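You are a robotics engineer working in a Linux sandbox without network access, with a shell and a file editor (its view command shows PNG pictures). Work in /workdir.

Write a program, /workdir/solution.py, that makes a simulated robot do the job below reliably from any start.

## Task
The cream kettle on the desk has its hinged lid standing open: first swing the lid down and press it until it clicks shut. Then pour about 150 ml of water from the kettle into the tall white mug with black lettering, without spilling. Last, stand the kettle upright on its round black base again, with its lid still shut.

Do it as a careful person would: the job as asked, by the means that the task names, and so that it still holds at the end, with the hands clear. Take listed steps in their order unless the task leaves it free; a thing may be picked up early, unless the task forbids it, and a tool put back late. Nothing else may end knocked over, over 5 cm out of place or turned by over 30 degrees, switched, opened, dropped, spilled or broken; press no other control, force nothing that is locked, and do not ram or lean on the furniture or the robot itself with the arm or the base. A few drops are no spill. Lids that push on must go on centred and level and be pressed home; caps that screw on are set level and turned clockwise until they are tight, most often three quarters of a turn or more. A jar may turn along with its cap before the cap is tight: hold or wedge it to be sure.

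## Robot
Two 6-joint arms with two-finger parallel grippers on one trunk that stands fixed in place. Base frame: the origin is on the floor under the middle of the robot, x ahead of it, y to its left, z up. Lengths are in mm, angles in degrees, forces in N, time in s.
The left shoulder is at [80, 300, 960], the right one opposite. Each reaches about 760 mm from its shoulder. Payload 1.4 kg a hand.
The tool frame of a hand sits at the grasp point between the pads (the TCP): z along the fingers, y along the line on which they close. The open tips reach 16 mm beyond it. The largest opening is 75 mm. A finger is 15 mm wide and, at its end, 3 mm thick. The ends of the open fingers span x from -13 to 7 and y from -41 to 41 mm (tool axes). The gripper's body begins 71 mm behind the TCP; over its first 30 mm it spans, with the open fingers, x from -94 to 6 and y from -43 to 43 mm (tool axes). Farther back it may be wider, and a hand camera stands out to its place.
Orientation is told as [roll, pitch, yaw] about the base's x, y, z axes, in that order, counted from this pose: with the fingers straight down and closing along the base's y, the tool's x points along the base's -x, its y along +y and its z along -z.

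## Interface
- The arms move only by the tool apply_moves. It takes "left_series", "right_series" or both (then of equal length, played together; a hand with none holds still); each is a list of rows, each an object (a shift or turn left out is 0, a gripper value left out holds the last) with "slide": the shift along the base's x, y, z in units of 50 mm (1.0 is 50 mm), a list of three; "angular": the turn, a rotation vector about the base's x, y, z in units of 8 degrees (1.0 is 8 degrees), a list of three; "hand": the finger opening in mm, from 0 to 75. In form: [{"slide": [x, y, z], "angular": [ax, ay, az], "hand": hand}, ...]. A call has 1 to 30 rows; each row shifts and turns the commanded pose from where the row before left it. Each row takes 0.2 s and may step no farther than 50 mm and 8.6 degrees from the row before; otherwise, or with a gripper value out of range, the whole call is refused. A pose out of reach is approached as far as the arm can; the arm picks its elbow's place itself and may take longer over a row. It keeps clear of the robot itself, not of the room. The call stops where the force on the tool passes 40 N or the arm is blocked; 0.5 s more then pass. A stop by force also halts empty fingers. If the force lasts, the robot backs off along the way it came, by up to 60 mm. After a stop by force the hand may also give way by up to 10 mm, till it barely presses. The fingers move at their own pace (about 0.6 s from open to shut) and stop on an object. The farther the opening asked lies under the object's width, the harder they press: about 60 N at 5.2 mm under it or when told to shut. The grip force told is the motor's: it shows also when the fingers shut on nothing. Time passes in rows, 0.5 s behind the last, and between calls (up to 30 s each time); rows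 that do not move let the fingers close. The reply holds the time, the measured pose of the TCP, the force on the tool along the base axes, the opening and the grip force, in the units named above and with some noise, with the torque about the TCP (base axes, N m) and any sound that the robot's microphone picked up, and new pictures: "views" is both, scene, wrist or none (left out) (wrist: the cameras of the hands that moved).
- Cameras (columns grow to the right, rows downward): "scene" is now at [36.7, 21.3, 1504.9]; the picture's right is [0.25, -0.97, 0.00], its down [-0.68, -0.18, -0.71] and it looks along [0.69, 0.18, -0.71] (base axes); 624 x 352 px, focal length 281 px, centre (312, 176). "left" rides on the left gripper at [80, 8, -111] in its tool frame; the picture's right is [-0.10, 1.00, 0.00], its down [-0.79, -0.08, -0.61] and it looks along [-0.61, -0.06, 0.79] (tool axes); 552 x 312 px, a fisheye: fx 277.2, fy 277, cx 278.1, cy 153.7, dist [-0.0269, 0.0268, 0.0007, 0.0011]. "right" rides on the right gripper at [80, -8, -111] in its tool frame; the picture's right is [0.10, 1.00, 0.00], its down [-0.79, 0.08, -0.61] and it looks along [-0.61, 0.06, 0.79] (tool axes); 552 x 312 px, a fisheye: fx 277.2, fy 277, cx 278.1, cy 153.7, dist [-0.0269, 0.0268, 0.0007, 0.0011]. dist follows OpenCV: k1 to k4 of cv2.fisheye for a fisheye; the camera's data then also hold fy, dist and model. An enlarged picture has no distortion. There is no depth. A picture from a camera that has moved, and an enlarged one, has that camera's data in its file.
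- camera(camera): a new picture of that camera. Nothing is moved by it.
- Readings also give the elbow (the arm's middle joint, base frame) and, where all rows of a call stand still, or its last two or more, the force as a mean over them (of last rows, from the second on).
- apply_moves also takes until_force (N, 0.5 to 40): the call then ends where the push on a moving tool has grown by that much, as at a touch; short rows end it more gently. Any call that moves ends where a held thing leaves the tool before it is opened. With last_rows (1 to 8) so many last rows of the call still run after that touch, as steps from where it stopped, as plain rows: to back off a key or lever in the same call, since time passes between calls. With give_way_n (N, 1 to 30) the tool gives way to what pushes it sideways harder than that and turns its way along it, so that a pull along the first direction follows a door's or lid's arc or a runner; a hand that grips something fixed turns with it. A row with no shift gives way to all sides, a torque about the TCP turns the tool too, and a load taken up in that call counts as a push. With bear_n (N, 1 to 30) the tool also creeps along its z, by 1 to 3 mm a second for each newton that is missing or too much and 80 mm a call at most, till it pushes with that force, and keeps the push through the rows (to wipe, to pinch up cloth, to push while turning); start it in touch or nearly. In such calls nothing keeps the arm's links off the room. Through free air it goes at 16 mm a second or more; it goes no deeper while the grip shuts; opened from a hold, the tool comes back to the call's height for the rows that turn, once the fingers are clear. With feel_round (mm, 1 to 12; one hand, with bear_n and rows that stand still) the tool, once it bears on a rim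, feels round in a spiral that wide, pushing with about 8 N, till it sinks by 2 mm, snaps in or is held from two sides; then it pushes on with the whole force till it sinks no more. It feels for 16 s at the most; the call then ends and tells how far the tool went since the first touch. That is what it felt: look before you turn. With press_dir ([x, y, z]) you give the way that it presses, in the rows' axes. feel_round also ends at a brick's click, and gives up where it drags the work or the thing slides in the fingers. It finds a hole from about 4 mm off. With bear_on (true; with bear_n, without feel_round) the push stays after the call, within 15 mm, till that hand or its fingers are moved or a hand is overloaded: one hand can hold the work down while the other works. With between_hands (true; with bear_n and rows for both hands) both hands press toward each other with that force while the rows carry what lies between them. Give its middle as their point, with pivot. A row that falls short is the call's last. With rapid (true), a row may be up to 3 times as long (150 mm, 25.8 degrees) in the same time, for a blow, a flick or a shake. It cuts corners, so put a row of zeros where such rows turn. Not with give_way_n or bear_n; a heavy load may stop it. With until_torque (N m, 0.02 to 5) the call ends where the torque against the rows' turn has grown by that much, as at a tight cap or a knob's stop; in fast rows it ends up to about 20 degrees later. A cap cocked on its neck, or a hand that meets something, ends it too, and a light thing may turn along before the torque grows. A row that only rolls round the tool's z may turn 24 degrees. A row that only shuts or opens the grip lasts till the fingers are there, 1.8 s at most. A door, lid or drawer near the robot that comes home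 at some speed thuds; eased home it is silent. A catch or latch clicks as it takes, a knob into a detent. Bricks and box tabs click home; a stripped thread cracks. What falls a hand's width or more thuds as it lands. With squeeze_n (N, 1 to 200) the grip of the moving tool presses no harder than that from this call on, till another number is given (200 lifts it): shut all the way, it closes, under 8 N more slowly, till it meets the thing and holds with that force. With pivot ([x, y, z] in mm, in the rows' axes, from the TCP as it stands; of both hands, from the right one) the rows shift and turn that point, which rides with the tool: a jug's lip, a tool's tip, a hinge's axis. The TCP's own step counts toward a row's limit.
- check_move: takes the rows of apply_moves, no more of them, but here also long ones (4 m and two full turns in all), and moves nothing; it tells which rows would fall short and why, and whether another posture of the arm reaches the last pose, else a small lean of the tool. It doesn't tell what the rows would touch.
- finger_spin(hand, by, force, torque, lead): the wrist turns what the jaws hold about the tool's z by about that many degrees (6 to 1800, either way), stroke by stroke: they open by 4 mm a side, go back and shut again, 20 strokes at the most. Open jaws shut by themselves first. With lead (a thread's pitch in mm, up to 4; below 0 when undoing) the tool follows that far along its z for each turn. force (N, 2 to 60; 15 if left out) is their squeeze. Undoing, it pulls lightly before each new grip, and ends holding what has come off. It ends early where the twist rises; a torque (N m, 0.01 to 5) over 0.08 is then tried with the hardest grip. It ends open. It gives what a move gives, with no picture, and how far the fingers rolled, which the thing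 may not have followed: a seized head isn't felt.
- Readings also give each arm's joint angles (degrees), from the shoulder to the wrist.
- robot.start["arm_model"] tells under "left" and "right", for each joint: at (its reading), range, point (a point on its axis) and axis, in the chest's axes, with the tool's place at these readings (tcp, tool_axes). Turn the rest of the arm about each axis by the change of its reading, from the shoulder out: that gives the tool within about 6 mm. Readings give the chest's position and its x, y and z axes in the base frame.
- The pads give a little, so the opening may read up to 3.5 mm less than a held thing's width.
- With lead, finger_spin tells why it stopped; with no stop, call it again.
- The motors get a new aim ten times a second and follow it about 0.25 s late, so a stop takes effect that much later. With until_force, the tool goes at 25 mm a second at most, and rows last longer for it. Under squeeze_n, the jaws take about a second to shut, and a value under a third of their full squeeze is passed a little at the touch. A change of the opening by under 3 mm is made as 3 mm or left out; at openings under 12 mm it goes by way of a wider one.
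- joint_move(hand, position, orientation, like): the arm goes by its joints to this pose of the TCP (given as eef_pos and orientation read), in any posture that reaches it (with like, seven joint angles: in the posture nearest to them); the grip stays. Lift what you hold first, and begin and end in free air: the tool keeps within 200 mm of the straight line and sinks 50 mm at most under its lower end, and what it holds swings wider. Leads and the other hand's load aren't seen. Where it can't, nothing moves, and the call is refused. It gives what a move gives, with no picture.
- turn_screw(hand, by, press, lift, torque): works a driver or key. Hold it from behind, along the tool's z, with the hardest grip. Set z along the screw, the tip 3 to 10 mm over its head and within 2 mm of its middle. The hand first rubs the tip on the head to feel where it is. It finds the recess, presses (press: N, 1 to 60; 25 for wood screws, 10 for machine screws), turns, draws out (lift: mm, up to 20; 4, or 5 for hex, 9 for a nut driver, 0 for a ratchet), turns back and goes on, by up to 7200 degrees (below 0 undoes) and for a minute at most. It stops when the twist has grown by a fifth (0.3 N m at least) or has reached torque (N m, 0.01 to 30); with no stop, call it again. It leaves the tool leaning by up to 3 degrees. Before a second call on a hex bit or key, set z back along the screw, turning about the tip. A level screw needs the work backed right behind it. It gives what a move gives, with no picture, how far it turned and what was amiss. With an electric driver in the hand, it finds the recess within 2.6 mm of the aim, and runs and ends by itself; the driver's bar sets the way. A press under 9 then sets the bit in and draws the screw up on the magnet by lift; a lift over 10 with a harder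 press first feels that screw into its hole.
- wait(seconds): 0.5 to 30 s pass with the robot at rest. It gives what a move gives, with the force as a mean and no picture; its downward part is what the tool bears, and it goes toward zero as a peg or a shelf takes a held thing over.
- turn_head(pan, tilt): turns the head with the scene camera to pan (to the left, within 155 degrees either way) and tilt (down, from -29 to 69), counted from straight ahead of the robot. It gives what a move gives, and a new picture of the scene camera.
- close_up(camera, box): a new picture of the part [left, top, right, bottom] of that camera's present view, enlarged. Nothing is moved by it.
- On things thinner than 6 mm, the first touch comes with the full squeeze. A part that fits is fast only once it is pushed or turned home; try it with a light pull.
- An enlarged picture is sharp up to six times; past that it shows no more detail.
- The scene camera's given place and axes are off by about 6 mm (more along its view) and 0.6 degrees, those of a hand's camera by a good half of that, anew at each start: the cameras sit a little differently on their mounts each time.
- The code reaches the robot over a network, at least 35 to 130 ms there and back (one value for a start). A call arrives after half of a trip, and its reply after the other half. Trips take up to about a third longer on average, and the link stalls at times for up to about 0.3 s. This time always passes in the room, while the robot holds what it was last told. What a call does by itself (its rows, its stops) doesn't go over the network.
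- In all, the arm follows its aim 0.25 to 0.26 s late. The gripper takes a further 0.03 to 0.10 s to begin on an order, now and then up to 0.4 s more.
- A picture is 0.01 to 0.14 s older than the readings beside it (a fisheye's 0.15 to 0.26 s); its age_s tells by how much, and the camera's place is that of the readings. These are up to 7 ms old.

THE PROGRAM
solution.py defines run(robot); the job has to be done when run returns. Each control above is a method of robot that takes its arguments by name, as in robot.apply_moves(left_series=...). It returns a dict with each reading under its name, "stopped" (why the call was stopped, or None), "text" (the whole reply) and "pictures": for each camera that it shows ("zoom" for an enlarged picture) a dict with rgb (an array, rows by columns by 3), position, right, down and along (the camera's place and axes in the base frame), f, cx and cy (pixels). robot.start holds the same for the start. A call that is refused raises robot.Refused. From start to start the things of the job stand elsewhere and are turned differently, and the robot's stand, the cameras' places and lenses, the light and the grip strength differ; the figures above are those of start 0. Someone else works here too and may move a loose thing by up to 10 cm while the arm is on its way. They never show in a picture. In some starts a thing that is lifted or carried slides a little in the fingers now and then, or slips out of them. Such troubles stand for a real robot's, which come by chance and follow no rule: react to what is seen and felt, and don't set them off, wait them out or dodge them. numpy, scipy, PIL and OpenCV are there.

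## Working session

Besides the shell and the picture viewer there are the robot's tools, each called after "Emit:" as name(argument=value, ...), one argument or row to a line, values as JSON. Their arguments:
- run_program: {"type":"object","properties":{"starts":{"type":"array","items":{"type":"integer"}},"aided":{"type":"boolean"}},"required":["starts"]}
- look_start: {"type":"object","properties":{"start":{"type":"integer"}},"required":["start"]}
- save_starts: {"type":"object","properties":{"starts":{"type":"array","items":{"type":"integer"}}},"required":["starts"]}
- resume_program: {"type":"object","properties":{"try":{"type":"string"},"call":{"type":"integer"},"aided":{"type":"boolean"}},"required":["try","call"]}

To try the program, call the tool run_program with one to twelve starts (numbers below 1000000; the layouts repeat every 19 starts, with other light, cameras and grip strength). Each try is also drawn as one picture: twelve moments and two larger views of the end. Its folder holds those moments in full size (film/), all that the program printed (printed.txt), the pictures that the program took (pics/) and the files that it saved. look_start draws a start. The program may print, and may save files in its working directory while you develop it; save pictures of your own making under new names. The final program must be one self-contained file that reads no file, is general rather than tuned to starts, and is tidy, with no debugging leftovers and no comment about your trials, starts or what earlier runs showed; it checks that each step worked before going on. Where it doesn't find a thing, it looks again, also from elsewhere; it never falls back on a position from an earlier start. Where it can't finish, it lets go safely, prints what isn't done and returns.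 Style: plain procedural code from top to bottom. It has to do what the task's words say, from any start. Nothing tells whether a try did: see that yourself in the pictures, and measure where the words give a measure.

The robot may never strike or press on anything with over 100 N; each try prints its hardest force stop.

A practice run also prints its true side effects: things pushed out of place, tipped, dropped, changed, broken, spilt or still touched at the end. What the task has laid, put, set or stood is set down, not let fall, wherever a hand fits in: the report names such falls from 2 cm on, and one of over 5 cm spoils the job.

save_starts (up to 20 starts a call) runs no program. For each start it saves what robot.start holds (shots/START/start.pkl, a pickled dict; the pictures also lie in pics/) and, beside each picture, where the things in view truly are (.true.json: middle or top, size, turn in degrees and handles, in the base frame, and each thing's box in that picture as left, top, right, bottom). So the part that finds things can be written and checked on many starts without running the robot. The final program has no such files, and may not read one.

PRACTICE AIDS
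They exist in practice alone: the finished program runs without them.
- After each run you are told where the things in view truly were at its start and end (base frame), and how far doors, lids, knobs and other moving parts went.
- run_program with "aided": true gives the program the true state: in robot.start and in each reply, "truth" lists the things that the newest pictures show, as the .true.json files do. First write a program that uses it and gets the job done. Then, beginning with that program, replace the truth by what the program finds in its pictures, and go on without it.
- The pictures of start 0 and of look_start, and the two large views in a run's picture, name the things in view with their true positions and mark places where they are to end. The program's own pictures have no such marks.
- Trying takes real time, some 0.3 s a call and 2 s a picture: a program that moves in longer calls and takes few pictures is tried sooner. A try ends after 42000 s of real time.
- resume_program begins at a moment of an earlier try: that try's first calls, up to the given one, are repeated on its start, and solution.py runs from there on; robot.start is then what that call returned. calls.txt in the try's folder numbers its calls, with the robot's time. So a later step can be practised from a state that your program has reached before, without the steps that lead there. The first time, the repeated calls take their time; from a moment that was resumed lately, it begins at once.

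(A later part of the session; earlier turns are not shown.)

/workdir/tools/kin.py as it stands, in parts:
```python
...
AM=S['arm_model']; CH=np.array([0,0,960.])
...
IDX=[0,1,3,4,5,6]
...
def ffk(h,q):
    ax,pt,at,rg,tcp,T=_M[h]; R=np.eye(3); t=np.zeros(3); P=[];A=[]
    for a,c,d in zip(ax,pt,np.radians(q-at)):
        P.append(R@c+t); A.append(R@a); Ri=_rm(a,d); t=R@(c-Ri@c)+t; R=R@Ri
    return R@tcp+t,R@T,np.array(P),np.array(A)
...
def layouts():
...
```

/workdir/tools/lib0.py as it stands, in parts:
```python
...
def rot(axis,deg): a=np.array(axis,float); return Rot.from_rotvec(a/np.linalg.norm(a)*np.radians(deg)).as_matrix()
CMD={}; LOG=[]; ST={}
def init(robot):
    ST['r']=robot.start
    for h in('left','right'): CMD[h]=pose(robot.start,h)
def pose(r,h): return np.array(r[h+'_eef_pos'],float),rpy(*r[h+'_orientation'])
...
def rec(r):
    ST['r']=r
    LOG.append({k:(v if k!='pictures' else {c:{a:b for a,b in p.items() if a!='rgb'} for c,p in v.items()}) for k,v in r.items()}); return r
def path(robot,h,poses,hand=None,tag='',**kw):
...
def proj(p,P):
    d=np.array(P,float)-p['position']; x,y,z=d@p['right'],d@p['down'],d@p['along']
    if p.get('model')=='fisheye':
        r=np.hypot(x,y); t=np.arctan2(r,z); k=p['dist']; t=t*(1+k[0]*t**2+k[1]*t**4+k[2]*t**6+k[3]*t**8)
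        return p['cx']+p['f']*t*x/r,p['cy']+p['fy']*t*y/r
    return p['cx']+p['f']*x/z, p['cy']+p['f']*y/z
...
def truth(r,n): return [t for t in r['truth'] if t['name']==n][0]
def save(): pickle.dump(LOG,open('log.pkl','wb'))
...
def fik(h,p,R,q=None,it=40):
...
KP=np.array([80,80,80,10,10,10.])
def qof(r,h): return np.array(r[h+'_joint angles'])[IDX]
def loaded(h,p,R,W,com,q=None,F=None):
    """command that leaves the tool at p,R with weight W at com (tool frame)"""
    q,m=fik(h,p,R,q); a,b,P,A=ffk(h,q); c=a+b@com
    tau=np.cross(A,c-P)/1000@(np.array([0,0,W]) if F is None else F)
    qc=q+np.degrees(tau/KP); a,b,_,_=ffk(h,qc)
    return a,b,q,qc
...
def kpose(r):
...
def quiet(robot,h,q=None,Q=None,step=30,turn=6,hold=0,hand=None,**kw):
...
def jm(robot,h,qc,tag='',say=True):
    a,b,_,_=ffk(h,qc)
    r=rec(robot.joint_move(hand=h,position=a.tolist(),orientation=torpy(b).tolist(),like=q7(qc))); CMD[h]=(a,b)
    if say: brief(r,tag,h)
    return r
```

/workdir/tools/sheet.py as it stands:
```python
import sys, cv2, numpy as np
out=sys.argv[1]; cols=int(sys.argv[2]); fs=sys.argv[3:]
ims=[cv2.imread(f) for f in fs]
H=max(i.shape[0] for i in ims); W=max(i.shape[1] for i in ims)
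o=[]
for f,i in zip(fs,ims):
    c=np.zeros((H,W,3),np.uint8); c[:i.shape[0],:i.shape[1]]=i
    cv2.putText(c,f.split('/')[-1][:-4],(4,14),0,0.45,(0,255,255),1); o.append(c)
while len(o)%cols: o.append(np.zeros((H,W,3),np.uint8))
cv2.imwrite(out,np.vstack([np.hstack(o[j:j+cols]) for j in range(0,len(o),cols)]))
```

Emit:
resume_program(
  try="006_start0",
  call=35,
  aided=true,
)

```text
start 0: the program ran to its end; ended at 68 s after 14 calls; force stops 0; side effects: kettle is still touched; picture: runs/021_start0/film.png
truly, at the start (base frame, mm): kettle lid middle [578.0, 82.0, 1022.0], turned to 81.7 degrees (shut 0.0, open 82.0); kettle middle [593.0, 98.0, 864.0], turned -135.0 degrees; tall mug middle [548.0, -165.0, 813.0], turned -65.0 degrees; word block middle [453.0, -318.0, 957.0], turned -135.0 degrees; kettle switch middle [508.0, 149.0, 788.0], turned to 0.0 degrees (shut 0.0, open 14.0); sequin jar middle [516.0, -368.0, 983.0], turned -135.0 degrees; sealed sequin tube middle [516.0, -368.0, 976.0], turned -135.0 degrees; kettle base middle [615.0, 120.0, 761.0], turned -135.0 degrees; sequin jar lid middle [516.0, -368.0, 1062.0], turned -135.0 degrees; sequin jar middle [544.0, -453.0, 983.0], turned -135.0 degrees; sealed sequin tube middle [544.0, -453.0, 976.0], turned -135.0 degrees; desk top right drawer middle [566.0, 125.0, 636.0], slid to 0.0 (shut 0.0, open 330.0); sequin jar lid middle [544.0, -453.0, 1062.0], turned -135.0 degrees; paper holder middle [477.0, -534.0, 1025.0], turned -135.0 degrees; banded paper bundle middle [506.0, -503.0, 1063.0], turned -135.0 degrees; banded paper bundle middle [486.0, -523.0, 1063.0], turned -135.0 degrees
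truly, at the end (base frame, mm): kettle lid middle [619.0, 114.0, 1050.0], turned to -0.0 degrees (shut 0.0, open 82.0); kettle middle [596.0, 97.0, 950.0], turned -135.0 degrees; tall mug middle [548.0, -165.0, 813.0], turned -65.0 degrees; kettle base top [617.0, 120.0, 767.0], turned -15.0 degrees; kettle switch middle [508.0, 149.0, 878.0], turned to 0.0 degrees (shut 0.0, open 14.0); word block middle [453.0, -318.0, 957.0], turned -135.0 degrees; kettle base middle [617.0, 120.0, 761.0], turned -135.0 degrees; sequin jar middle [516.0, -368.0, 983.0], turned -135.0 degrees; sealed sequin tube middle [516.0, -368.0, 976.0], turned -135.0 degrees; tape dispenser middle [728.0, -120.0, 786.0], turned -130.0 degrees; sequin jar lid middle [516.0, -368.0, 1062.0], turned -135.0 degrees; tape runner middle [822.0, -27.0, 766.0], turned -55.0 degrees; sequin jar middle [544.0, -453.0, 983.0], turned -135.0 degrees; sealed sequin tube middle [544.0, -453.0, 976.0], turned -135.0 degrees; sequin jar lid middle [544.0, -453.0, 1062.0], turned -135.0 degrees; paper holder middle [477.0, -534.0, 1025.0], turned -135.0 degrees
truly, parts that move: kettle lid turns from 0 (shut) to 82 (open) degrees: 81.7 at the start, -0 to 81.7 on the way, -0 at the end; kettle switch turns from 0 (shut) to 14 (open) degrees: 0 at the start, 0 to 0 on the way, 0 at the end; desk top right drawer slides from 0 (shut) to 330 (open) mm: 0 at the start, 0 to 0 on the way, 0 at the end
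7.2  -4.7 -23.7  -0.1  -7.6] F=-18.5 mF=0 foot=[634.1 115.5 810.3] ypr=[45.3 -3.2 -3.4] 
#7 W14 dz60 t=59.7 q=[ 25.1  32.9 117.7 -55.7  68.9  -3.5] cmd-q=[ -0.   -5.9  -4.4 -16.2   0.7  -7.7] aim-q=[ -0.4  -6.7  -5.  -22.8   1.4  -7.7] F=-17.2 mF=0 foot=[630.2 117.  833.1] ypr=[45.2 -2.7 -2.4] 
#8 W14 dz100 t=60.5 q=[ 25.1  26.6 115.7 -48.   69.   -3.6] cmd-q=[ -0.   -5.6  -4.8 -15.8   0.6  -7.6] aim-q=[  0.2  -6.8  -5.  -22.6  -0.5  -7.3] F=-17.2 mF=0 foot=[632.1 117.  877.3] ypr=[45.3 -3.2 -2.9] 
#9 W14 dz100 t=61.5 q=[ 25.1  26.6 115.7 -48.   69.   -3.6] cmd-q=[ -0.   -5.6  -4.8 -15.8   0.6  -7.6] aim-q=[  0.1  -6.   -5.  -21.    0.7  -7.3] F=-15.4 mF=0 foot=[632.1 117.  877.3] ypr=[45.3 -3.2 -2.9] 
#10 W13 dz100 t=62.2 q=[ 25.1  26.7 115.7 -47.   69.   -3.4] cmd-q=[ -0.   -5.3  -4.4 -15.3   0.6  -7.1] aim-q=[  0.1  -5.2  -4.4 -18.3   0.7  -6.8] F=-13.5 mF=0 foot=[629.7 117.8 873. ] ypr=[45.1 -2.7 -2. ] 
#11 W12 dz100 t=63.1 q=[ 25.1  26.7 115.7 -45.7  69.   -2.8] cmd-q=[ -0.   -4.9  -4.1 -15.2   0.5  -6.9] aim-q=[ -0.3  -4.4  -3.8 -16.    1.7  -7.5] F=-11.1 mF=0 foot=[625.2 118.7 866. ] ypr=[45.2 -1.7 -0.8] 
#12 W11 dz100 t=63.9 q=[ 25.1  26.8 115.7 -44.4  68.8  -1.9] cmd-q=[ -0.   -4.6  -3.8 -15.1   0.7  -7.1] aim-q=[ -0.1  -4.3  -3.8 -15.6   1.5  -6.9] F=-11.1 mF=0 foot=[619.5 118.8 858.4] ypr=[45.4 -0.2  0.4] 
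#13 W10 dz100 t=64.7 q=[ 25.1  26.8 115.7 -42.9  68.9  -1.8] cmd-q=[ -0.   -4.2  -3.5 -15.2   0.5  -6.4] aim-q=[ -0.1  -3.8  -3.4 -13.8   1.5  -6.9] F=-9.9 mF=0 foot=[614.9 121.  851.7] ypr=[45.6  0.5  1.9] 
time_s: 64.7
left_eef_pos: [537.5, 11.3, 956.1]
left_orientation: [-10.8, -80.9, -35.6]
left_wrist_force: [-2.2, 1.0, -9.9]
left_wrist_torque: [-1.12, 0.57, 0.0]
left_opening: 20.3
left_grasp_force: 60.0
left_joint angles: [25.1, 26.8, 0.0, 115.7, -42.9, 68.9, -1.8]
left_elbow: [186.2, 241.1, 1195.9]
right_eef_pos: [296.6, -246.1, 883.9]
right_orientation: [-0.5, 0.5, 0.3]
right_wrist_force: [0.7, 0.0, -0.6]
right_wrist_torque: [0.01, -0.03, 0.02]
right_opening: 75.0
right_grasp_force: 0.1
right_joint angles: [11.1, 7.8, 0.0, 118.8, 54.0, 90.3, 10.9]
right_elbow: [115.0, -288.9, 1222.0]
chest position: [0.2, -0.1, 960.0]
chest axes: [[1.0, 0.0, -0.0002], [0.0, 1.0, 0.0], [0.0002, 0.0, 1.0]]
head pan, tilt: [0.0, 48.0]
stops so far: 1
#14 wait t=68.2 q=[ 25.2  26.8 115.7 -42.9  68.9  -1.8] cmd-q=[ -0.1  -4.2  -3.5 -15.2   0.5  -6.4] aim-q=[  0.2  -4.1  -3.2 -13.7   0.4  -6.5] F=-10.7 mF=-10.91 foot=[614.9 121.  851.9] ypr=[45.5  0.3  2.1]
```

```bash
cd /workdir && cat > exp15.py <<'EOF'
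LIP=np.array([72,0,196.])
def run(robot):
    init(robot); h='left'
    p,R=CMD[h]; q=qof(robot.start,h); CMD[h]=(p+np.array([7.4,6.3,-1.3]),R); r=quiet(robot,h,p,R)
    t0,R0k=kpose(r); gp=R0k.T@(p-t0); gR=R0k.T@R
    M=np.array([548,-165,0.])-19.5*np.array([np.cos(np.radians(-65)),np.sin(np.radians(-65)),0])
    S={'q':q}
    def put(lip,yaw,tilt,W=11.3,tag='',say=True):
        Rk=rot(UP,yaw)@rot([0,1,0],tilt); t=lip-Rk@LIP
        com=gR.T@(np.array([10*np.sin(np.radians(tilt)),0,80+15*np.sin(np.radians(tilt))])-gp)
        a,b,S['q'],qc=loaded(h,t+Rk@gp,Rk@gR,W,com,S['q'])
        r=jm(robot,h,qc,say=False); t,Rk=kpose(r)
        if say:
            extra=[l for l in r['text'].split('\n') if not l.startswith(('left_','right_','chest','head','time_s','left joints allow','right joints allow','stops so far'))]
            print(f"#{len(LOG)} t={r['time_s']} tilt {tilt} q={qof(r,h)} err={qc-qof(r,h)} lip err={t+Rk@LIP-lip} ypr={Rot.from_matrix(Rk).as_euler('ZYX',degrees=True)} {extra or ''}")
        return r
    L0=t0+R0k@LIP
    for W,dz in ((6,0),(11,0),(12,20),(12,70),(12,140)): put(L0+UP*dz,45,0,W,say=dz>100)
    L1=M+np.array([-60,0,1102.])
    for s in np.linspace(0,1,6)[1:]: put(L0+UP*140+(L1-L0-UP*140)*s,45-45*s,0,say=s==1)
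    for tilt,z,x in ((15,1050,-55),(30,990,-45),(40,950,-30),(50,925,-15)): r=put(M+[x,0,z],0,tilt,say=tilt==50)
    rec(robot.camera(camera='left')); rec(robot.camera(camera='scene'))
    for tilt in range(54,84,3):
        put(M+[-10,0,915],0,tilt)
        r=rec(robot.wait(seconds=1)); 
        extra=[l for l in r['text'].split('\n') if not l.startswith(('left_','right_','chest','head','time_s','left joints allow','right joints allow','stops so far'))]
        if extra: print('    wait',extra)
        if tilt in(66,72,78): rec(robot.camera(camera='left'))
    rec(robot.camera(camera='scene'))
    save()
EOF
cat tools/lib0.py exp15.py > solution.py
```

```text
(no output)
```

Emit:
resume_program(
  try="006_start0",
  call=35,
  aided=true,
)

```text
start 0: the program ran to its end; ended at 91 s after 41 calls; force stops 0; side effects: kettle tipped; spilled 40 ml or g; kettle is still touched; something was spilt; picture: runs/022_start0/film.png
truly, at the start (base frame, mm): kettle lid middle [578.0, 82.0, 1022.0], turned to 81.7 degrees (shut 0.0, open 82.0); kettle middle [593.0, 98.0, 864.0], turned -135.0 degrees; tall mug middle [548.0, -165.0, 813.0], turned -65.0 degrees; word block middle [453.0, -318.0, 957.0], turned -135.0 degrees; kettle switch middle [508.0, 149.0, 788.0], turned to 0.0 degrees (shut 0.0, open 14.0); sequin jar middle [516.0, -368.0, 983.0], turned -135.0 degrees; sealed sequin tube middle [516.0, -368.0, 976.0], turned -135.0 degrees; kettle base middle [615.0, 120.0, 761.0], turned -135.0 degrees; sequin jar lid middle [516.0, -368.0, 1062.0], turned -135.0 degrees; sequin jar middle [544.0, -453.0, 983.0], turned -135.0 degrees; sealed sequin tube middle [544.0, -453.0, 976.0], turned -135.0 degrees; desk top right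 drawer middle [566.0, 125.0, 636.0], slid to 0.0 (shut 0.0, open 330.0); sequin jar lid middle [544.0, -453.0, 1062.0], turned -135.0 degrees; paper holder middle [477.0, -534.0, 1025.0], turned -135.0 degrees; banded paper bundle middle [506.0, -503.0, 1063.0], turned -135.0 degrees; banded paper bundle middle [486.0, -523.0, 1063.0], turned -135.0 degrees
truly, at the end (base frame, mm): kettle lid middle [545.0, -124.0, 967.0], turned to -0.0 degrees (shut 0.0, open 82.0); kettle middle [441.0, -118.0, 980.0], turned -145.0 degrees; tall mug middle [548.0, -165.0, 813.0], turned -65.0 degrees; kettle base top [617.0, 120.0, 767.0], turned -15.0 degrees; kettle switch middle [369.0, -18.0, 1004.0], turned to -0.0 degrees (shut 0.0, open 14.0); word block middle [453.0, -318.0, 957.0], turned -135.0 degrees; sequin jar lid middle [516.0, -368.0, 1062.0], turned -135.0 degrees; sealed sequin tube middle [516.0, -368.0, 976.0], turned -135.0 degrees; sequin jar middle [516.0, -368.0, 983.0], turned -135.0 degrees; sequin jar lid middle [544.0, -453.0, 1062.0], turned -135.0 degrees; sequin jar middle [544.0, -453.0, 983.0], turned -135.0 degrees; sealed sequin tube middle [544.0, -453.0, 976.0], turned -135.0 degrees; banded paper bundle middle [506.0, -503.0, 1063.0], turned -135.0 degrees; paper holder middle [477.0, -534.0, 1025.0], turned -135.0 degrees; banded paper bundle middle [486.0, -523.0, 1063.0], turned -135.0 degrees; banded paper bundle middle [467.0, -543.0, 1063.0], turned -135.0 degrees
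truly, parts that move: kettle lid turns from 0 (shut) to 82 (open) degrees: 81.7 at the start, -0 to 81.7 on the way, -0 at the end; kettle switch turns from 0 (shut) to 14 (open) degrees: 0 at the start, 0 to 0 on the way, -0 at the end; desk top right drawer slides from 0 (shut) to 330 (open) mm: 0 at the start, 0 to 0 on the way, 0 at the end
#6 t=59.0 tilt 0 q=[ 24.3  21.8 113.  -37.3  66.7  -2.7] err=[  0.   -5.7  -4.1 -15.3   0.5  -7.3] lip err=[ 2.1 -3.2 -7.8] ypr=[44.1 -0.7 -0.1] 
#11 t=63.3 tilt 0 q=[ 52.9  14.8 121.  -36.2  53.3  -4.9] err=[  0.8  -3.7  -4.9 -16.2  -2.   -7.5] lip err=[ 12.8  26.2 -13.1] ypr=[2.  1.2 1.4] 
#15 t=66.8 tilt 50 q=[ 44.4  28.2 107.1 -41.4  37.7  47. ] err=[ -0.2  -3.6  -4.3 -11.8  -1.7  -1.5] lip err=[13.3 19.6 -1.8] ypr=[ 2.7 50.   1.8] 
#18 t=67.7 tilt 54 q=[ 43.1  29.9 104.2 -41.3  36.1  51.2] err=[ -0.2  -3.3  -4.4 -11.1  -1.6  -0.6] lip err=[13.9 18.4  1.2] ypr=[ 2.3 53.5  1.5] 
#20 t=70.1 tilt 57 q=[ 42.4  30.6 101.9 -39.5  35.2  54.4] err=[ -0.2  -3.6  -4.3 -11.3  -1.4   0.2] lip err=[16.1 21.5 -3.6] ypr=[ 4.1 56.5  3.2] 
#22 t=72.5 tilt 60 q=[ 41.6  31.6 100.  -38.8  34.8  58.4] err=[ -0.   -4.1  -4.7 -10.4  -1.7   0.2] lip err=[ 15.4  19.5 -12.2] ypr=[ 2.6 60.3  3.1] 
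#24 t=74.9 tilt 63 q=[ 40.9  32.5  97.5 -36.5  34.2  61.5] err=[ -0.   -4.3  -4.7 -11.2  -1.7   1.1] lip err=[ 14.8  22.9 -20. ] ypr=[ 5.5 64.   5.9] 
#26 t=77.3 tilt 66 q=[ 40.2  33.6  95.  -35.2  33.3  64.5] err=[  0.   -4.5  -4.8 -11.1  -1.4   2.2] lip err=[ 18.   26.8 -23.3] ypr=[ 8.  66.6  8. ] 
#29 t=79.8 tilt 69 q=[ 39.4  34.9  92.4 -34.3  32.5  67.9] err=[  0.2  -4.8  -4.9 -10.6  -1.2   3. ] lip err=[ 19.7  27.7 -26.6] ypr=[10.3 69.4 10.9] 
#31 t=82.2 tilt 72 q=[ 38.6  35.9  89.8 -33.1  31.8  71.2] err=[  0.3  -4.6  -5.2 -10.5  -1.1   3.9] lip err=[ 21.8  31.2 -27.7] ypr=[15.2 72.1 16.2] 
#34 t=84.7 tilt 75 q=[ 37.8  37.5  86.6 -32.7  30.7  75.7] err=[ 0.4 -4.9 -4.9 -9.6 -0.5  3.6] lip err=[ 21.8  32.7 -29.2] ypr=[21.  75.1 22.8] 
#36 t=87.1 tilt 78 q=[ 37.2  38.9  83.9 -31.9  29.6  78.9] err=[ 0.3 -4.8 -5.4 -9.2  0.2  4.6] lip err=[ 20.2  31.5 -31.5] ypr=[27.  77.5 30. ] 
#39 t=89.6 tilt 81 q=[ 36.3  40.3  79.5 -30.7  28.3  82.9] err=[ 0.5 -4.5 -4.3 -9.1  1.1  4.9] lip err=[ 23.8  32.7 -22.2] ypr=[35.4 79.2 39.6]
```

```bash
cd /workdir && ls runs/022_start0/pics | grep png | tail -8 && python3 tools/sheet.py v/p22.png 2 $(ls runs/022_start0/pics/*.png | tail -6)
```

```text
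049_zoom.png
067_left.png
068_scene.png
081_left.png
086_left.png
092_left.png
096_scene.png
```

View /workdir/v/p22.png

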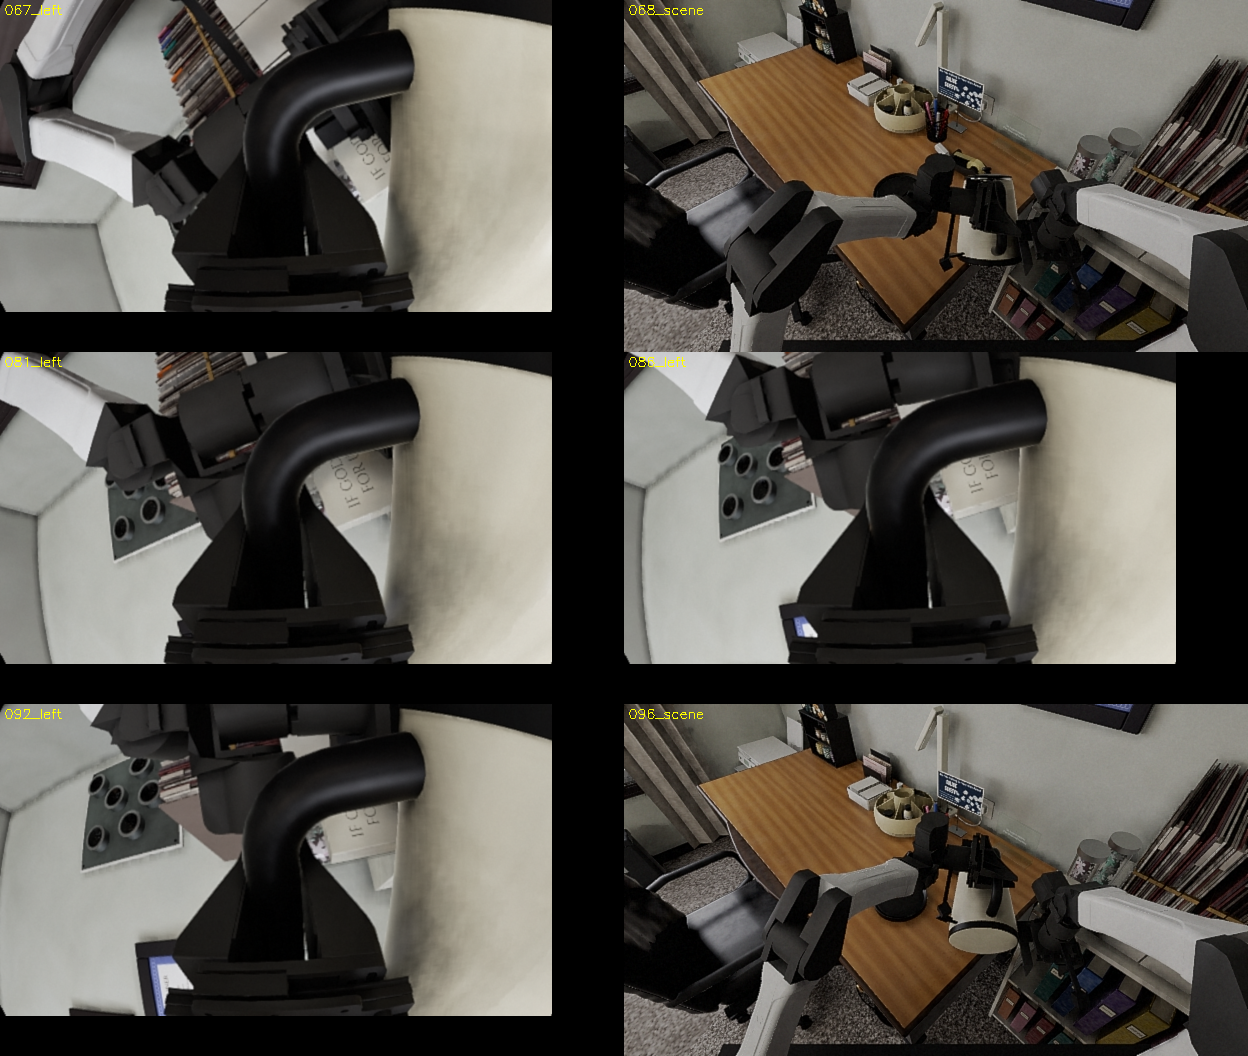

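```bash
cd /workdir && python3 -c "
import pickle
L=pickle.load(open('runs/022_start0/log.pkl','rb'))
for t in L[-1]['truth'][:5]: print(t)
print([ (k) for k in L[-1]])
"; ls runs/022_start0/film
```

```text
{'name': 'kettle lid', 'centre': [545.0, -124.0, 967.0], 'handles': [[571.0, -123.0, 955.0]], 'moves': 'turns', 'axis': [-0.07, -0.99, -0.12], 'pivot': [536.0, -129.0, 1024.0], 'now': -0.0, 'shut_open': [0.0, 82.0]}
{'name': 'kettle', 'centre': [441.0, -118.0, 980.0], 'size': [219.0, 156.0, 196.0], 'yaw': -145.0, 'tilt': 82, 'foot_top_z': [849.0, 1111.0], 'handles': [[442.0, -129.0, 1074.0]]}
{'name': 'tall mug', 'centre': [548.0, -165.0, 813.0], 'size': [119.0, 80.0, 125.0], 'yaw': -65.0, 'tilt': 0, 'foot_top_z': [750.0, 875.0], 'handles': [[570.0, -213.0, 821.0]]}
{'name': 'kettle base', 'top': [617.0, 120.0, 767.0], 'size': [20.0, 20.0], 'yaw': -15.0}
{'name': 'kettle switch', 'centre': [369.0, -18.0, 1004.0], 'handles': [[373.0, -15.0, 1008.0]], 'moves': 'turns', 'axis': [-0.17, -0.59, 0.79], 'pivot': [370.0, -50.0, 981.0], 'now': -0.0, 'shut_open': [0.0, 14.0]}
['stopped', 'text', 'taken', 'truth', 'pictures']
00_54s.png
01_59s.png
02_64s.png
03_64s.png
04_67s.png
05_73s.png
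06_79s.png
07_85s.png
08_91s.png
09_91s.png
10_91s.png
11_91s.png
```

View /workdir/runs/022_start0/film.png

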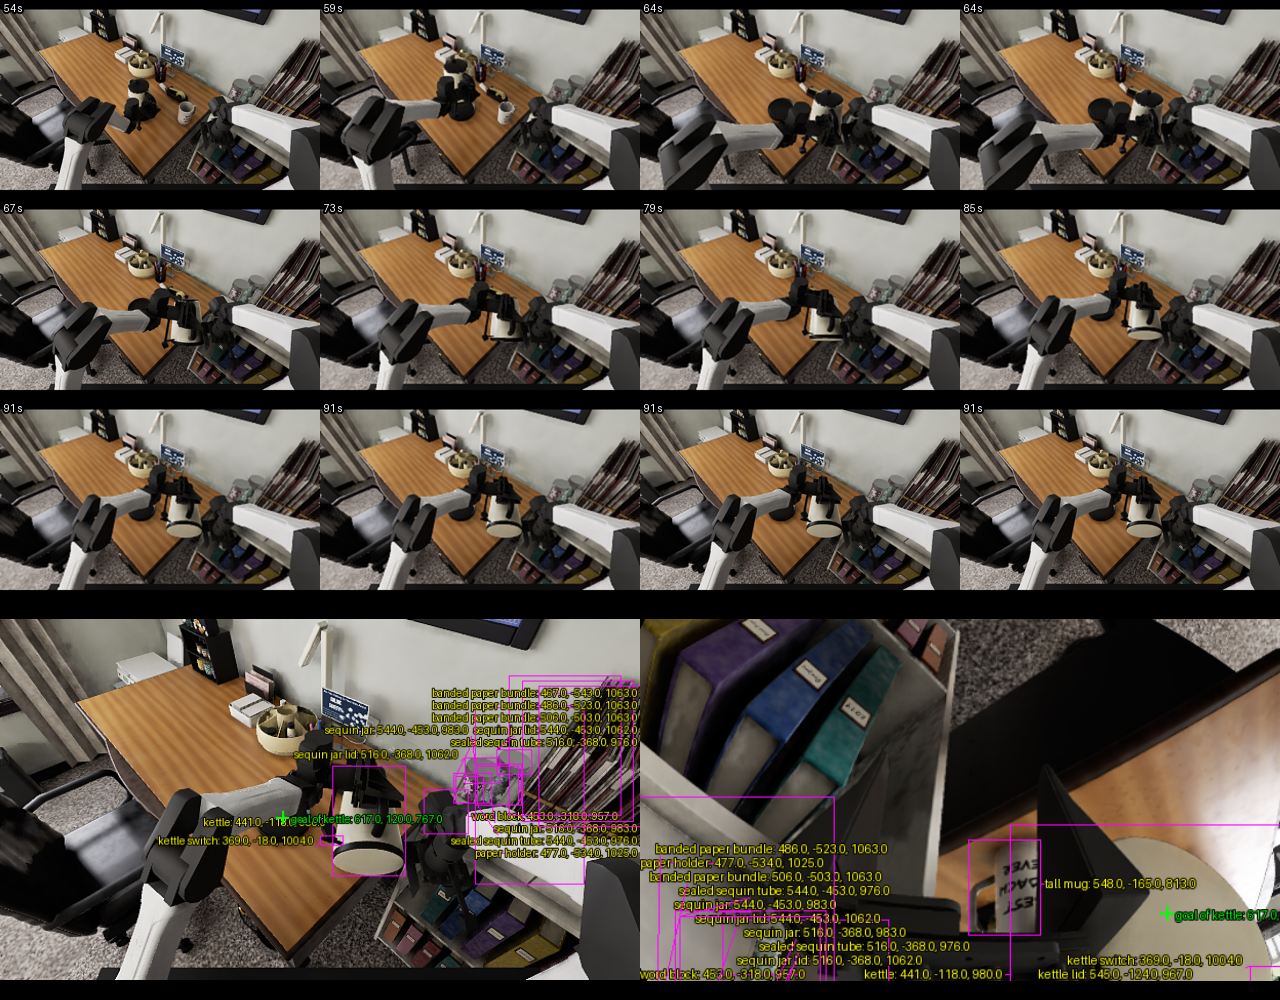

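```bash
cd /workdir && cat > tools/obs.py <<'EOF'
import sys; sys.path.insert(0,'/workdir/tools')
from kin import *
from scipy.optimize import minimize
np.set_printoptions(precision=0,suppress=True,linewidth=170)
CAM=np.array([80,-8,-111.]); CR=np.array([[.10,1,0],[-.79,.08,-.61],[-.61,.06,.79]])
PTS=np.array([(0,41,16),(0,-41,16),(-94,43,-71),(-94,-43,-71),(6,43,-71),(6,-43,-71),(95,-8,-100),(-80,35,-170),(-80,-35,-170),(0,0,-170)])
rg=np.array(AM['right']['range'])[IDX]
def feats(q,M):
    p,R,P,A=ffk('right',q); c=p+R@CAM; T=np.r_[M,850]; d=T-c; e=CR@R.T@d
    r=np.hypot(e[0],e[1]); t=np.arctan2(r,e[2]); u,v=277*t*e[:2]/r
    pts=p+PTS@R.T
    return c,u,v,pts,P,np.degrees(np.arctan2(-d[2],np.hypot(*d[:2]))),np.degrees(np.arctan2(-d[1],-d[0])),R
def cost(q,M,zmin):
    c,u,v,pts,P,el,az,R=feats(q,M)
    pen=lambda x:np.sum(np.maximum(0,x)**2)
    return (pen(zmin-pts[:,2])/20+pen(zmin+40-P[3:,2])/20+pen(abs(u)-190)/50+pen(abs(v+45)-45)/30+pen(rg[:,0]+6-q)+pen(q-rg[:,1]+6)+pen(35-q[2])+pen(66-el)+pen(el-78)
      +pen(-400-pts[:,1])/20+pen(10-(c[0]-M[0]))/60+((c[2]-1200)/100)**2)
rng=np.random.default_rng(0)
for M in ([540,-147],[471,-100],[599,-180],[480,-170],[590,-60]):
    out=[]
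    for k in range(14):
        q0=np.array([rng.uniform(-20,40),rng.uniform(10,60),rng.uniform(30,90),rng.uniform(-20,80),rng.uniform(40,140),rng.uniform(-110,110)])
        r=minimize(cost,q0,args=(np.array(M),1110),method='BFGS',options=dict(maxiter=80)); out.append((r.fun,r.x))
    out.sort(key=lambda x:x[0]); print(M)
    for f,q in out[:1]+[o for o in out if np.sign(o[1][5])!=np.sign(out[0][1][5])][:1]:
        c,u,v,pts,P,el,az,R=feats(q,M); print(f'  {f:.1f} q={q} cam-M={c-np.r_[M,0]} uv={u:.0f},{v:.0f} el={el:.0f} az={az:.0f} zmin={pts[:,2].min():.0f} z={100*R[:,2]} x={100*R[:,0]}')
EOF
python3 tools/obs.py; python3 -c "
import sys; sys.path.insert(0,'tools')
from kin import *
for i,(k,m,y) in enumerate(layouts()): print(i,k.round(),m.round(),y,end=' | ')
import json
for t in json.load(open('shots/0/pics/000_scene.true.json'))['things']:
    if t['name'] in('word block','sequin jar','paper holder','banded paper bundle'): print(t['name'],t['centre'],t['size'],t['foot_top_z'])
"
```

```text
[540, -147]
  0.0 q=[   6.   16.   66.   52.   52. -109.] cam-M=[  18. -158. 1207.] uv=190,-90 el=66 az=-83 zmin=1110 z=[ 49.  67. -56.] x=[ 71. -68. -18.]
  0.4 q=[ -7.  41.  35.  62.  60. 112.] cam-M=[  20.  -82. 1255.] uv=-190,-40 el=78 az=-76 zmin=1110 z=[ 63.  42. -65.] x=[ 7. 80. 59.]
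[471, -100]
  0.0 q=[  15.   26.   46.   72.   54. -109.] cam-M=[  89. -132. 1208.] uv=190,-90 el=66 az=-56 zmin=1110 z=[ 32.  69. -65.] x=[ 77. -59. -25.]
  0.2 q=[ 21.  35.  35.  70.  90. 112.] cam-M=[  10.   83. 1245.] uv=-190,-37 el=78 az=83 zmin=1110 z=[ 61.  22. -76.] x=[-5. 97. 24.]
[599, -180]
  0.0 q=[   2.   32.   43.   61.   52. -110.] cam-M=[  10. -158. 1207.] uv=190,-90 el=66 az=-86 zmin=1110 z=[ 53.  64. -56.] x=[ 67. -72. -18.]
  19.9 q=[  8.  42.  35.  50.  87. 113.] cam-M=[ -18.   77. 1232.] uv=-203,0 el=78 az=103 zmin=1105 z=[ 78.  17. -60.] x=[ 6. 94. 34.]
[480, -170]
  0.0 q=[  7.   4.  80.  50.  62. -98.] cam-M=[  10. -159. 1207.] uv=190,-90 el=66 az=-86 zmin=1110 z=[ 58.  55. -60.] x=[ 55. -81. -21.]
  0.1 q=[ 19.  32.  35.  78. 109. 112.] cam-M=[  10.  117. 1226.] uv=-190,-90 el=73 az=85 zmin=1110 z=[ 63. -13. -77.] x=[17. 99. -3.]
[590, -60]
  0.0 q=[ 18.  36.  36.  56.  65. -95.] cam-M=[  12. -158. 1207.] uv=190,-90 el=66 az=-86 zmin=1110 z=[ 54.  61. -57.] x=[ 64. -75. -19.]
  17.6 q=[ -3.  43.  35.  56.  64. 113.] cam-M=[ -19. -139. 1249.] uv=-198,-91 el=71 az=-98 zmin=1107 z=[ 68.  41. -61.] x=[ 2. 83. 56.]
0 [615. 120.] [ 540. -147.] -65.0 | 1 [651.  85.] [ 583. -180.] -119.0 | 2 [651.  85.] [ 539. -131.] -148.0 | 3 [615. 120.] [ 534. -161.] -15.0 | 4 [651.  85.] [ 500. -132.] 164.0 | 5 [615. 120.] [473. -57.] 111.0 | 6 [651. 156.] [514. -74.] 79.0 | 7 [615. 120.] [ 510. -103.] 134.0 | 8 [615. 120.] [481. -87.] 163.0 | 9 [651.  85.] [ 501. -146.] 116.0 | 10 [615. 120.] [ 522. -179.] 141.0 | 11 [686. 120.] [ 540. -151.] -45.0 | 12 [651. 156.] [ 599. -147.] 129.0 | 13 [651. 156.] [ 599. -139.] 176.0 | 14 [651. 156.] [ 530. -109.] 145.0 | 15 [615. 120.] [ 545. -148.] 134.0 | 16 [580. 156.] [471. -94.] 172.0 | 17 [615. 120.] [500. -59.] 133.0 | 18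 [615. 191.] [487. -88.] 42.0 | word block [453.0, -318.0, 957.0] [104.0, 36.0, 115.0] [900.0, 1015.0]
sequin jar [516.0, -368.0, 983.0] [60.0, 60.0, 167.0] [900.0, 1067.0]
sequin jar [544.0, -453.0, 983.0] [60.0, 60.0, 167.0] [900.0, 1067.0]
paper holder [477.0, -534.0, 1025.0] [120.0, 330.0, 250.0] [900.0, 1150.0]
banded paper bundle [506.0, -503.0, 1063.0] [25.0, 312.0, 320.0] [903.0, 1223.0]
banded paper bundle [486.0, -523.0, 1063.0] [25.0, 312.0, 320.0] [903.0, 1223.0]
```

```bash
cd /workdir && cat > tools/t2.py <<'EOF'
import sys; sys.path.insert(0,'/workdir/tools')
from kin import *
np.set_printoptions(precision=0,suppress=True,linewidth=170)
PTS=np.array([(0,41,16),(0,-41,16),(-94,43,-71),(-94,-43,-71),(6,43,-71),(6,-43,-71),(95,-8,-100)])
for i in range(19):
    S=pickle.load(open(f'shots/{i}/start.pkl','rb')); print(i,np.round(S['right_joint angles'])[IDX],np.round(S['right_eef_pos']),np.round(S['left_eef_pos']),end=' | ')
print()
Q=[np.array([11,8,119,54,90,11.]),np.array([5,-15,95,70,80,0.]),np.array([0,-20,75,65,52,-109.]),np.array([6,16,66,52,52,-109.])]
for a,b in zip(Q,Q[1:]):
    for s in np.linspace(0,1,4):
        p,R,P,A=ffk('right',a+(b-a)*s); pts=p+PTS@R.T
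        print(p,'cam',pts[-1],'zmin',pts[:,2].min().round(),'wrist',P[3])
EOF
python3 tools/t2.py
```

```text
0 [ 11.   8. 119.  54.  90.  11.] [ 296. -246.  884.] [399. 299. 885.] | 1 [  0.   8. 118.  53.  90.  -0.] [ 307. -299.  885.] [398. 298. 886.] | 2 [ -0.   8. 118.  53.  90.  -0.] [ 309. -300.  885.] [398. 297. 886.] | 3 [ 11.   8. 119.  53.  90.  11.] [ 299. -244.  884.] [397. 298. 884.] | 4 [ -0.   8. 118.  53.  90.  -0.] [ 307. -302.  884.] [398. 301. 886.] | 5 [ 11.   8. 119.  53.  90.  11.] [ 300. -246.  884.] [396. 300. 887.] | 6 [ 11.   8. 119.  53.  90.  11.] [ 301. -246.  885.] [398. 303. 886.] | 7 [ 12.   8. 119.  53.  90.  11.] [ 300. -244.  885.] [398. 297. 886.] | 8 [ 12.   8. 119.  53.  90.  11.] [ 300. -244.  885.] [398. 299. 886.] | 9 [  0.   8. 118.  54.  90.  -0.] [ 307. -298.  885.] [399. 300. 886.] | 10 [ 11.   8. 119.  54.  90.  11.] [ 296. -247.  884.] [398. 299. 885.] | 11 [ -0.   8. 118.  53.  90.  -0.] [ 307. -301.  884.] [398. 300. 885.] | 12 [ 11.   8. 119.  54.  90.  11.] [ 297. -247.  885.] [398. 298. 887.] | 13 [ 11.   8. 119.  54.  90.  11.] [ 295. -245.  884.] [398. 299. 885.] | 14 [ 11.   8. 119.  53.  90.  11.] [ 300. -244.  884.] [399. 300. 885.] | 15 [ 11.   8. 119.  53.  90.  11.] [ 300. -246.  884.] [395. 301. 887.] | 16 [12. 52. 54. 74. 90. 12.] [ 484. -198.  874.] [398. 304. 885.] | 17 [ 11.   8. 119.  53.  90.  11.] [ 300. -244.  884.] [397. 299. 885.] | 18 [ 11.   8. 119.  53.  90.  11.] [ 299. -244.  884.] [398. 300. 885.] | 
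[ 295. -246.  882.] cam [ 202. -253.  984.] zmin 866.0 wrist [ 343. -245. 1122.]
[ 322. -243.  947.] cam [ 213. -262. 1030.] zmin 928.0 wrist [ 328. -257. 1191.]
[ 330. -244. 1018.] cam [ 210. -273. 1079.] zmin 997.0 wrist [ 294. -271. 1257.]
[ 320. -248. 1089.] cam [ 192. -285. 1125.] zmin 1069.0 wrist [ 242. -284. 1317.]
[ 320. -248. 1089.] cam [ 192. -285. 1125.] zmin 1069.0 wrist [ 242. -284. 1317.]
[ 343. -253. 1141.] cam [ 246. -351. 1151.] zmin 1122.0 wrist [ 218. -291. 1347.]
[ 363. -248. 1210.] cam [ 321. -379. 1222.] zmin 1175.0 wrist [ 189. -296. 1374.]
[ 363. -230. 1295.] cam [ 360. -361. 1341.] zmin 1251.0 wrist [ 156. -300. 1398.]
[ 363. -230. 1295.] cam [ 360. -361. 1341.] zmin 1251.0 wrist [ 156. -300. 1398.]
[ 432. -217. 1263.] cam [ 438. -348. 1309.] zmin 1220.0 wrist [ 237. -294. 1383.]
[ 497. -200. 1217.] cam [ 511. -329. 1263.] zmin 1174.0 wrist [ 315. -282. 1352.]
[ 553. -178. 1157.] cam [ 575. -307. 1202.] zmin 1115.0 wrist [ 385. -266. 1307.]
```

```bash
cd /workdir && cat > tools/lib1.py <<'EOF'
LIP=np.array([72,0,196.])
FR=np.array([.7,.7,.7,.5,.4,.4])
C={'bias':np.zeros(6),'W':11.3,'fix':np.zeros(3)}
def qfine(r,h='left'):
    return qof(r,h)
def kR(yaw,tilt): return rot(UP,yaw)@rot([0,1,0],tilt)
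def model(q,tilt,W):
    a,b,P,A=ffk('left',q); s=np.sin(np.radians(tilt))
    c=a+b@C['gR'].T@(np.array([10*s,0,80+15*s])-C['gp'])
    return np.degrees(np.cross(A,c-P)[:,2]/1000*W/KP)
def put(robot,lip,yaw,tilt,W=None,learn=True,tag=None,fr=1):
    Rk=kR(yaw,tilt); t=lip+C['fix']-Rk@LIP; q0=qof(ST['r'],'left') if 'left_joint angles' in ST['r'] else C['qm']
    qd,mar=fik('left',t+Rk@C['gp'],Rk@C['gR'],q0)
    d=np.clip((qd-q0)/.3,-1,1); W=C['W'] if W is None else W
    qc=qd+model(qd,tilt,W)+C['bias']+d*FR*fr
    r=jm(robot,'left',qc,say=False); q=qof(r,'left'); C['qm']=q
    if learn: C['bias']+=.7*(qd-q)
    C['qc']=qc
    if tag is not None:
        t,Rk=kpose(r); p,R=pose(r,'left'); Rr=R@C['gR'].T; lr=p+Rr@(LIP-C['gp'])
        print(f"#{len(LOG)} {tag} t={r['time_s']} {tilt} m={mar:.0f} q-qd={q-qd} cmd-q={qc-q} b={C['bias']} liperr={t+Rk@LIP-lip} hid={t+Rk@LIP-lr} {np.degrees(Rot.from_matrix(Rk@Rr.T).as_rotvec())} {extras(r) or ''}")
    return r
def extras(r): return [l for l in r['text'].split('\n') if not l.startswith(('left_','right_','chest','head','time_s','left joints allow','right joints allow','stops so far'))]
def truefix(r,lip):
    t,Rk=kpose(r); p,R=pose(r,'left'); C['fix']=p+R@C['gR'].T@(LIP-C['gp'])-(t+Rk@LIP)
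def mugxy(r):
    m=truth(r,'tall mug'); a=np.radians(m['yaw']); return np.r_[np.array(m['centre'][:2])-19.5*np.array([np.cos(a),np.sin(a)]),0]
OBS=np.array([[.71,-.68,-.18],[0,0,0],[.49,.67,-.56]]); OBS[1]=np.cross(OBS[2],OBS[0]); _u,_,_v=np.linalg.svd(OBS.T); OBS=_u@_v
def observe(robot,M,off=(18,-158,1207)):
    q,m=fik('right',M+off-OBS@[80,-8,-111],OBS,np.array([6,16,66,52,52,-109.]))
    return jm(robot,'right',q,say=False)
def rzoom(robot,pic,P,half):
    u,v=proj(pic,P); h=half*pic['f']/np.linalg.norm(P-pic['position'])
    return rec(robot.close_up(camera='right',box=[float(max(0,u-h)),float(max(0,v-h)),float(min(552,u+h)),float(min(312,v+h))]))
EOF
cat > exp16.py <<'EOF'
def run(robot):
    init(robot); h='left'
    p,R=CMD[h]; CMD[h]=(p+np.array([7.4,6.3,-1.3]),R); r=quiet(robot,h,p,R)
    t0,R0k=kpose(r); C['gp']=R0k.T@(p-t0); C['gR']=R0k.T@R; print(C['gp'],100*C['gR'])
    M=mugxy(r)
    jm(robot,'right',np.array([5,-15,95,70,80,0.]),say=False); jm(robot,'right',np.array([0,-20,75,65,52,-109.]),say=False)
    L0=t0+R0k@LIP
    for W,dz in ((6,0),(11,0),(11.5,20),(11.3,70)): put(robot,L0+UP*dz,45,0,W,learn=False)
    r=put(robot,L0+UP*130,45,0,tag='up')
    qc=C['qc'].copy()
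    for s in (3,0,-3,0,3,0,-3,0):
        r=jm(robot,h,qc+s*np.array([1,.5,.5,1,1,1]),say=False)
        if s==0: print('   cmd-q',qc-qof(r,h),r['left_eef_pos'],r['left_orientation'])
    L1=M+np.array([-60,0,1090.])
    for s in np.linspace(0,1,5)[1:]: put(robot,L0+UP*130+(L1-L0-UP*130)*s,45-45*s,0,tag='carry' if s==1 else None)
    for tilt,z,x in ((15,1050,-55),(30,990,-45),(40,950,-30),(50,930,-15)):
        r=put(robot,M+[x,0,z],0,tilt,tag='tilt' if tilt>35 else None); truefix(r,0)
    r=observe(robot,M); pic=rec(robot.camera(camera='right'))['pictures']['right']
    r=rzoom(robot,pic,M+UP*860,90)
    save()
EOF
cat tools/lib0.py tools/lib1.py exp16.py > solution.py
```

```text
(no output)
```

Emit:
resume_program(
  try="006_start0",
  call=35,
  aided=true,
)

```text
start 0: the program ran to its end; ended at 77 s after 27 calls; force stops 0; side effects: kettle tipped; kettle is still touched; picture: runs/023_start0/film.png
truly, at the start (base frame, mm): kettle lid middle [578.0, 82.0, 1022.0], turned to 81.7 degrees (shut 0.0, open 82.0); kettle middle [593.0, 98.0, 864.0], turned -135.0 degrees; tall mug middle [548.0, -165.0, 813.0], turned -65.0 degrees; word block middle [453.0, -318.0, 957.0], turned -135.0 degrees; kettle switch middle [508.0, 149.0, 788.0], turned to 0.0 degrees (shut 0.0, open 14.0); sequin jar middle [516.0, -368.0, 983.0], turned -135.0 degrees; sealed sequin tube middle [516.0, -368.0, 976.0], turned -135.0 degrees; kettle base middle [615.0, 120.0, 761.0], turned -135.0 degrees; sequin jar lid middle [516.0, -368.0, 1062.0], turned -135.0 degrees; sequin jar middle [544.0, -453.0, 983.0], turned -135.0 degrees; sealed sequin tube middle [544.0, -453.0, 976.0], turned -135.0 degrees; desk top right drawer middle [566.0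, 125.0, 636.0], slid to 0.0 (shut 0.0, open 330.0); sequin jar lid middle [544.0, -453.0, 1062.0], turned -135.0 degrees; paper holder middle [477.0, -534.0, 1025.0], turned -135.0 degrees; banded paper bundle middle [506.0, -503.0, 1063.0], turned -135.0 degrees; banded paper bundle middle [486.0, -523.0, 1063.0], turned -135.0 degrees
truly, at the end (base frame, mm): kettle lid middle [486.0, -141.0, 1001.0], turned to -0.0 degrees (shut 0.0, open 82.0); kettle middle [390.0, -138.0, 959.0], turned 174.0 degrees; tall mug middle [548.0, -165.0, 813.0], turned -65.0 degrees; kettle base top [617.0, 120.0, 767.0], turned -15.0 degrees; kettle switch middle [321.0, -39.0, 926.0], turned to -0.0 degrees (shut 0.0, open 14.0); word block middle [453.0, -318.0, 957.0], turned -135.0 degrees; sequin jar lid middle [516.0, -368.0, 1062.0], turned -135.0 degrees; sealed sequin tube middle [516.0, -368.0, 976.0], turned -135.0 degrees; sequin jar middle [516.0, -368.0, 983.0], turned -135.0 degrees; sequin jar lid middle [544.0, -453.0, 1062.0], turned -135.0 degrees; sealed sequin tube middle [544.0, -453.0, 976.0], turned -135.0 degrees; sequin jar middle [544.0, -453.0, 983.0], turned -135.0 degrees; banded paper bundle middle [506.0, -503.0, 1063.0], turned -135.0 degrees; banded paper bundle middle [486.0, -523.0, 1063.0], turned -135.0 degrees; banded paper bundle middle [467.0, -543.0, 1063.0], turned -135.0 degrees; banded paper bundle middle [447.0, -563.0, 1063.0], turned -135.0 degrees
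truly, parts that move: kettle lid turns from 0 (shut) to 82 (open) degrees: 81.7 at the start, -0 to 81.7 on the way, -0 at the end; kettle switch turns from 0 (shut) to 14 (open) degrees: 0 at the start, 0 to 0 on the way, -0 at the end; desk top right drawer slides from 0 (shut) to 330 (open) mm: 0 at the start, 0 to 0 on the way, 0 at the end
[-134.   -15.9   97.2] [[ -3.3  99.8  -5.2]
 [ 13.6  -4.7 -99. ]
 [-99.   -4.  -13.5]]
#8 up t=61.5 0 m=50 q-qd=[-0.4  0.2  0.  -0.3  0.1 -1.1] cmd-q=[ -0.3  -5.5  -4.5 -15.5   0.5  -6.9] b=[ 0.3 -0.2 -0.   0.2 -0.   0.8] liperr=[ 3.2  2.1 -8.8] hid=[  2.2  -1.6 -11.7] [ 0.1  1.5 -0.7] 
   cmd-q [  0.1  -5.5  -4.5 -16.9   0.7  -7.3] [537.1, 20.9, 986.8] [-13.4, -80.7, -33.9]
   cmd-q [  0.   -4.7  -3.2 -15.4   0.4  -6.9] [543.4, 18.6, 1009.8] [-2.6, -84.3, -44.5]
   cmd-q [  0.   -5.4  -4.8 -16.8   0.7  -7.5] [536.0, 20.6, 985.8] [-14.6, -80.6, -32.8]
   cmd-q [ -0.1  -4.8  -3.5 -15.4   0.3  -7. ] [542.8, 18.8, 1006.9] [-4.4, -83.9, -42.6]
#20 carry t=71.7 0 m=49 q-qd=[-0.2 -0.3  0.2 -0.3 -0.3 -0.3] cmd-q=[ -0.4  -3.9  -4.6 -15.8   0.4  -7.4] b=[-1.1 -0.2 -0.   0.5  0.5  1.3] liperr=[  0.3  -6.4 -16.8] hid=[  0.6  -8.  -21.3] [ 1.7  2.7 -6.3] 
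#23 tilt t=74.3 40 m=39 q-qd=[-0.3 -0.3 -0.1 -0.1  0.3 -0.4] cmd-q=[ -0.1  -3.7  -4.2 -14.   -1.2  -2.6] b=[ 0.5 -0.2 -0.   0.4 -0.3  1.4] liperr=[4.9 4.1 7.8] hid=[  4.7  -0.6 -14.2] [-1.1  2.2 -4.1] 
#24 tilt t=75.2 50 m=35 q-qd=[-0.  -0.3 -0.2 -0.7  0.3 -0.3] cmd-q=[ -0.1  -3.5  -3.9 -11.   -1.4  -1.1] b=[ 0.6  0.1  0.1  0.9 -0.5  1.6] liperr=[ 6.   2.  11.2] hid=[  7.    1.6 -12.3] [-1.5  2.  -3.2]
```

```bash
cd /workdir && python3 tools/sheet.py v/p23.png 2 $(ls runs/023_start0/pics/*.png | tail -2)
```

```text
(no output)
```

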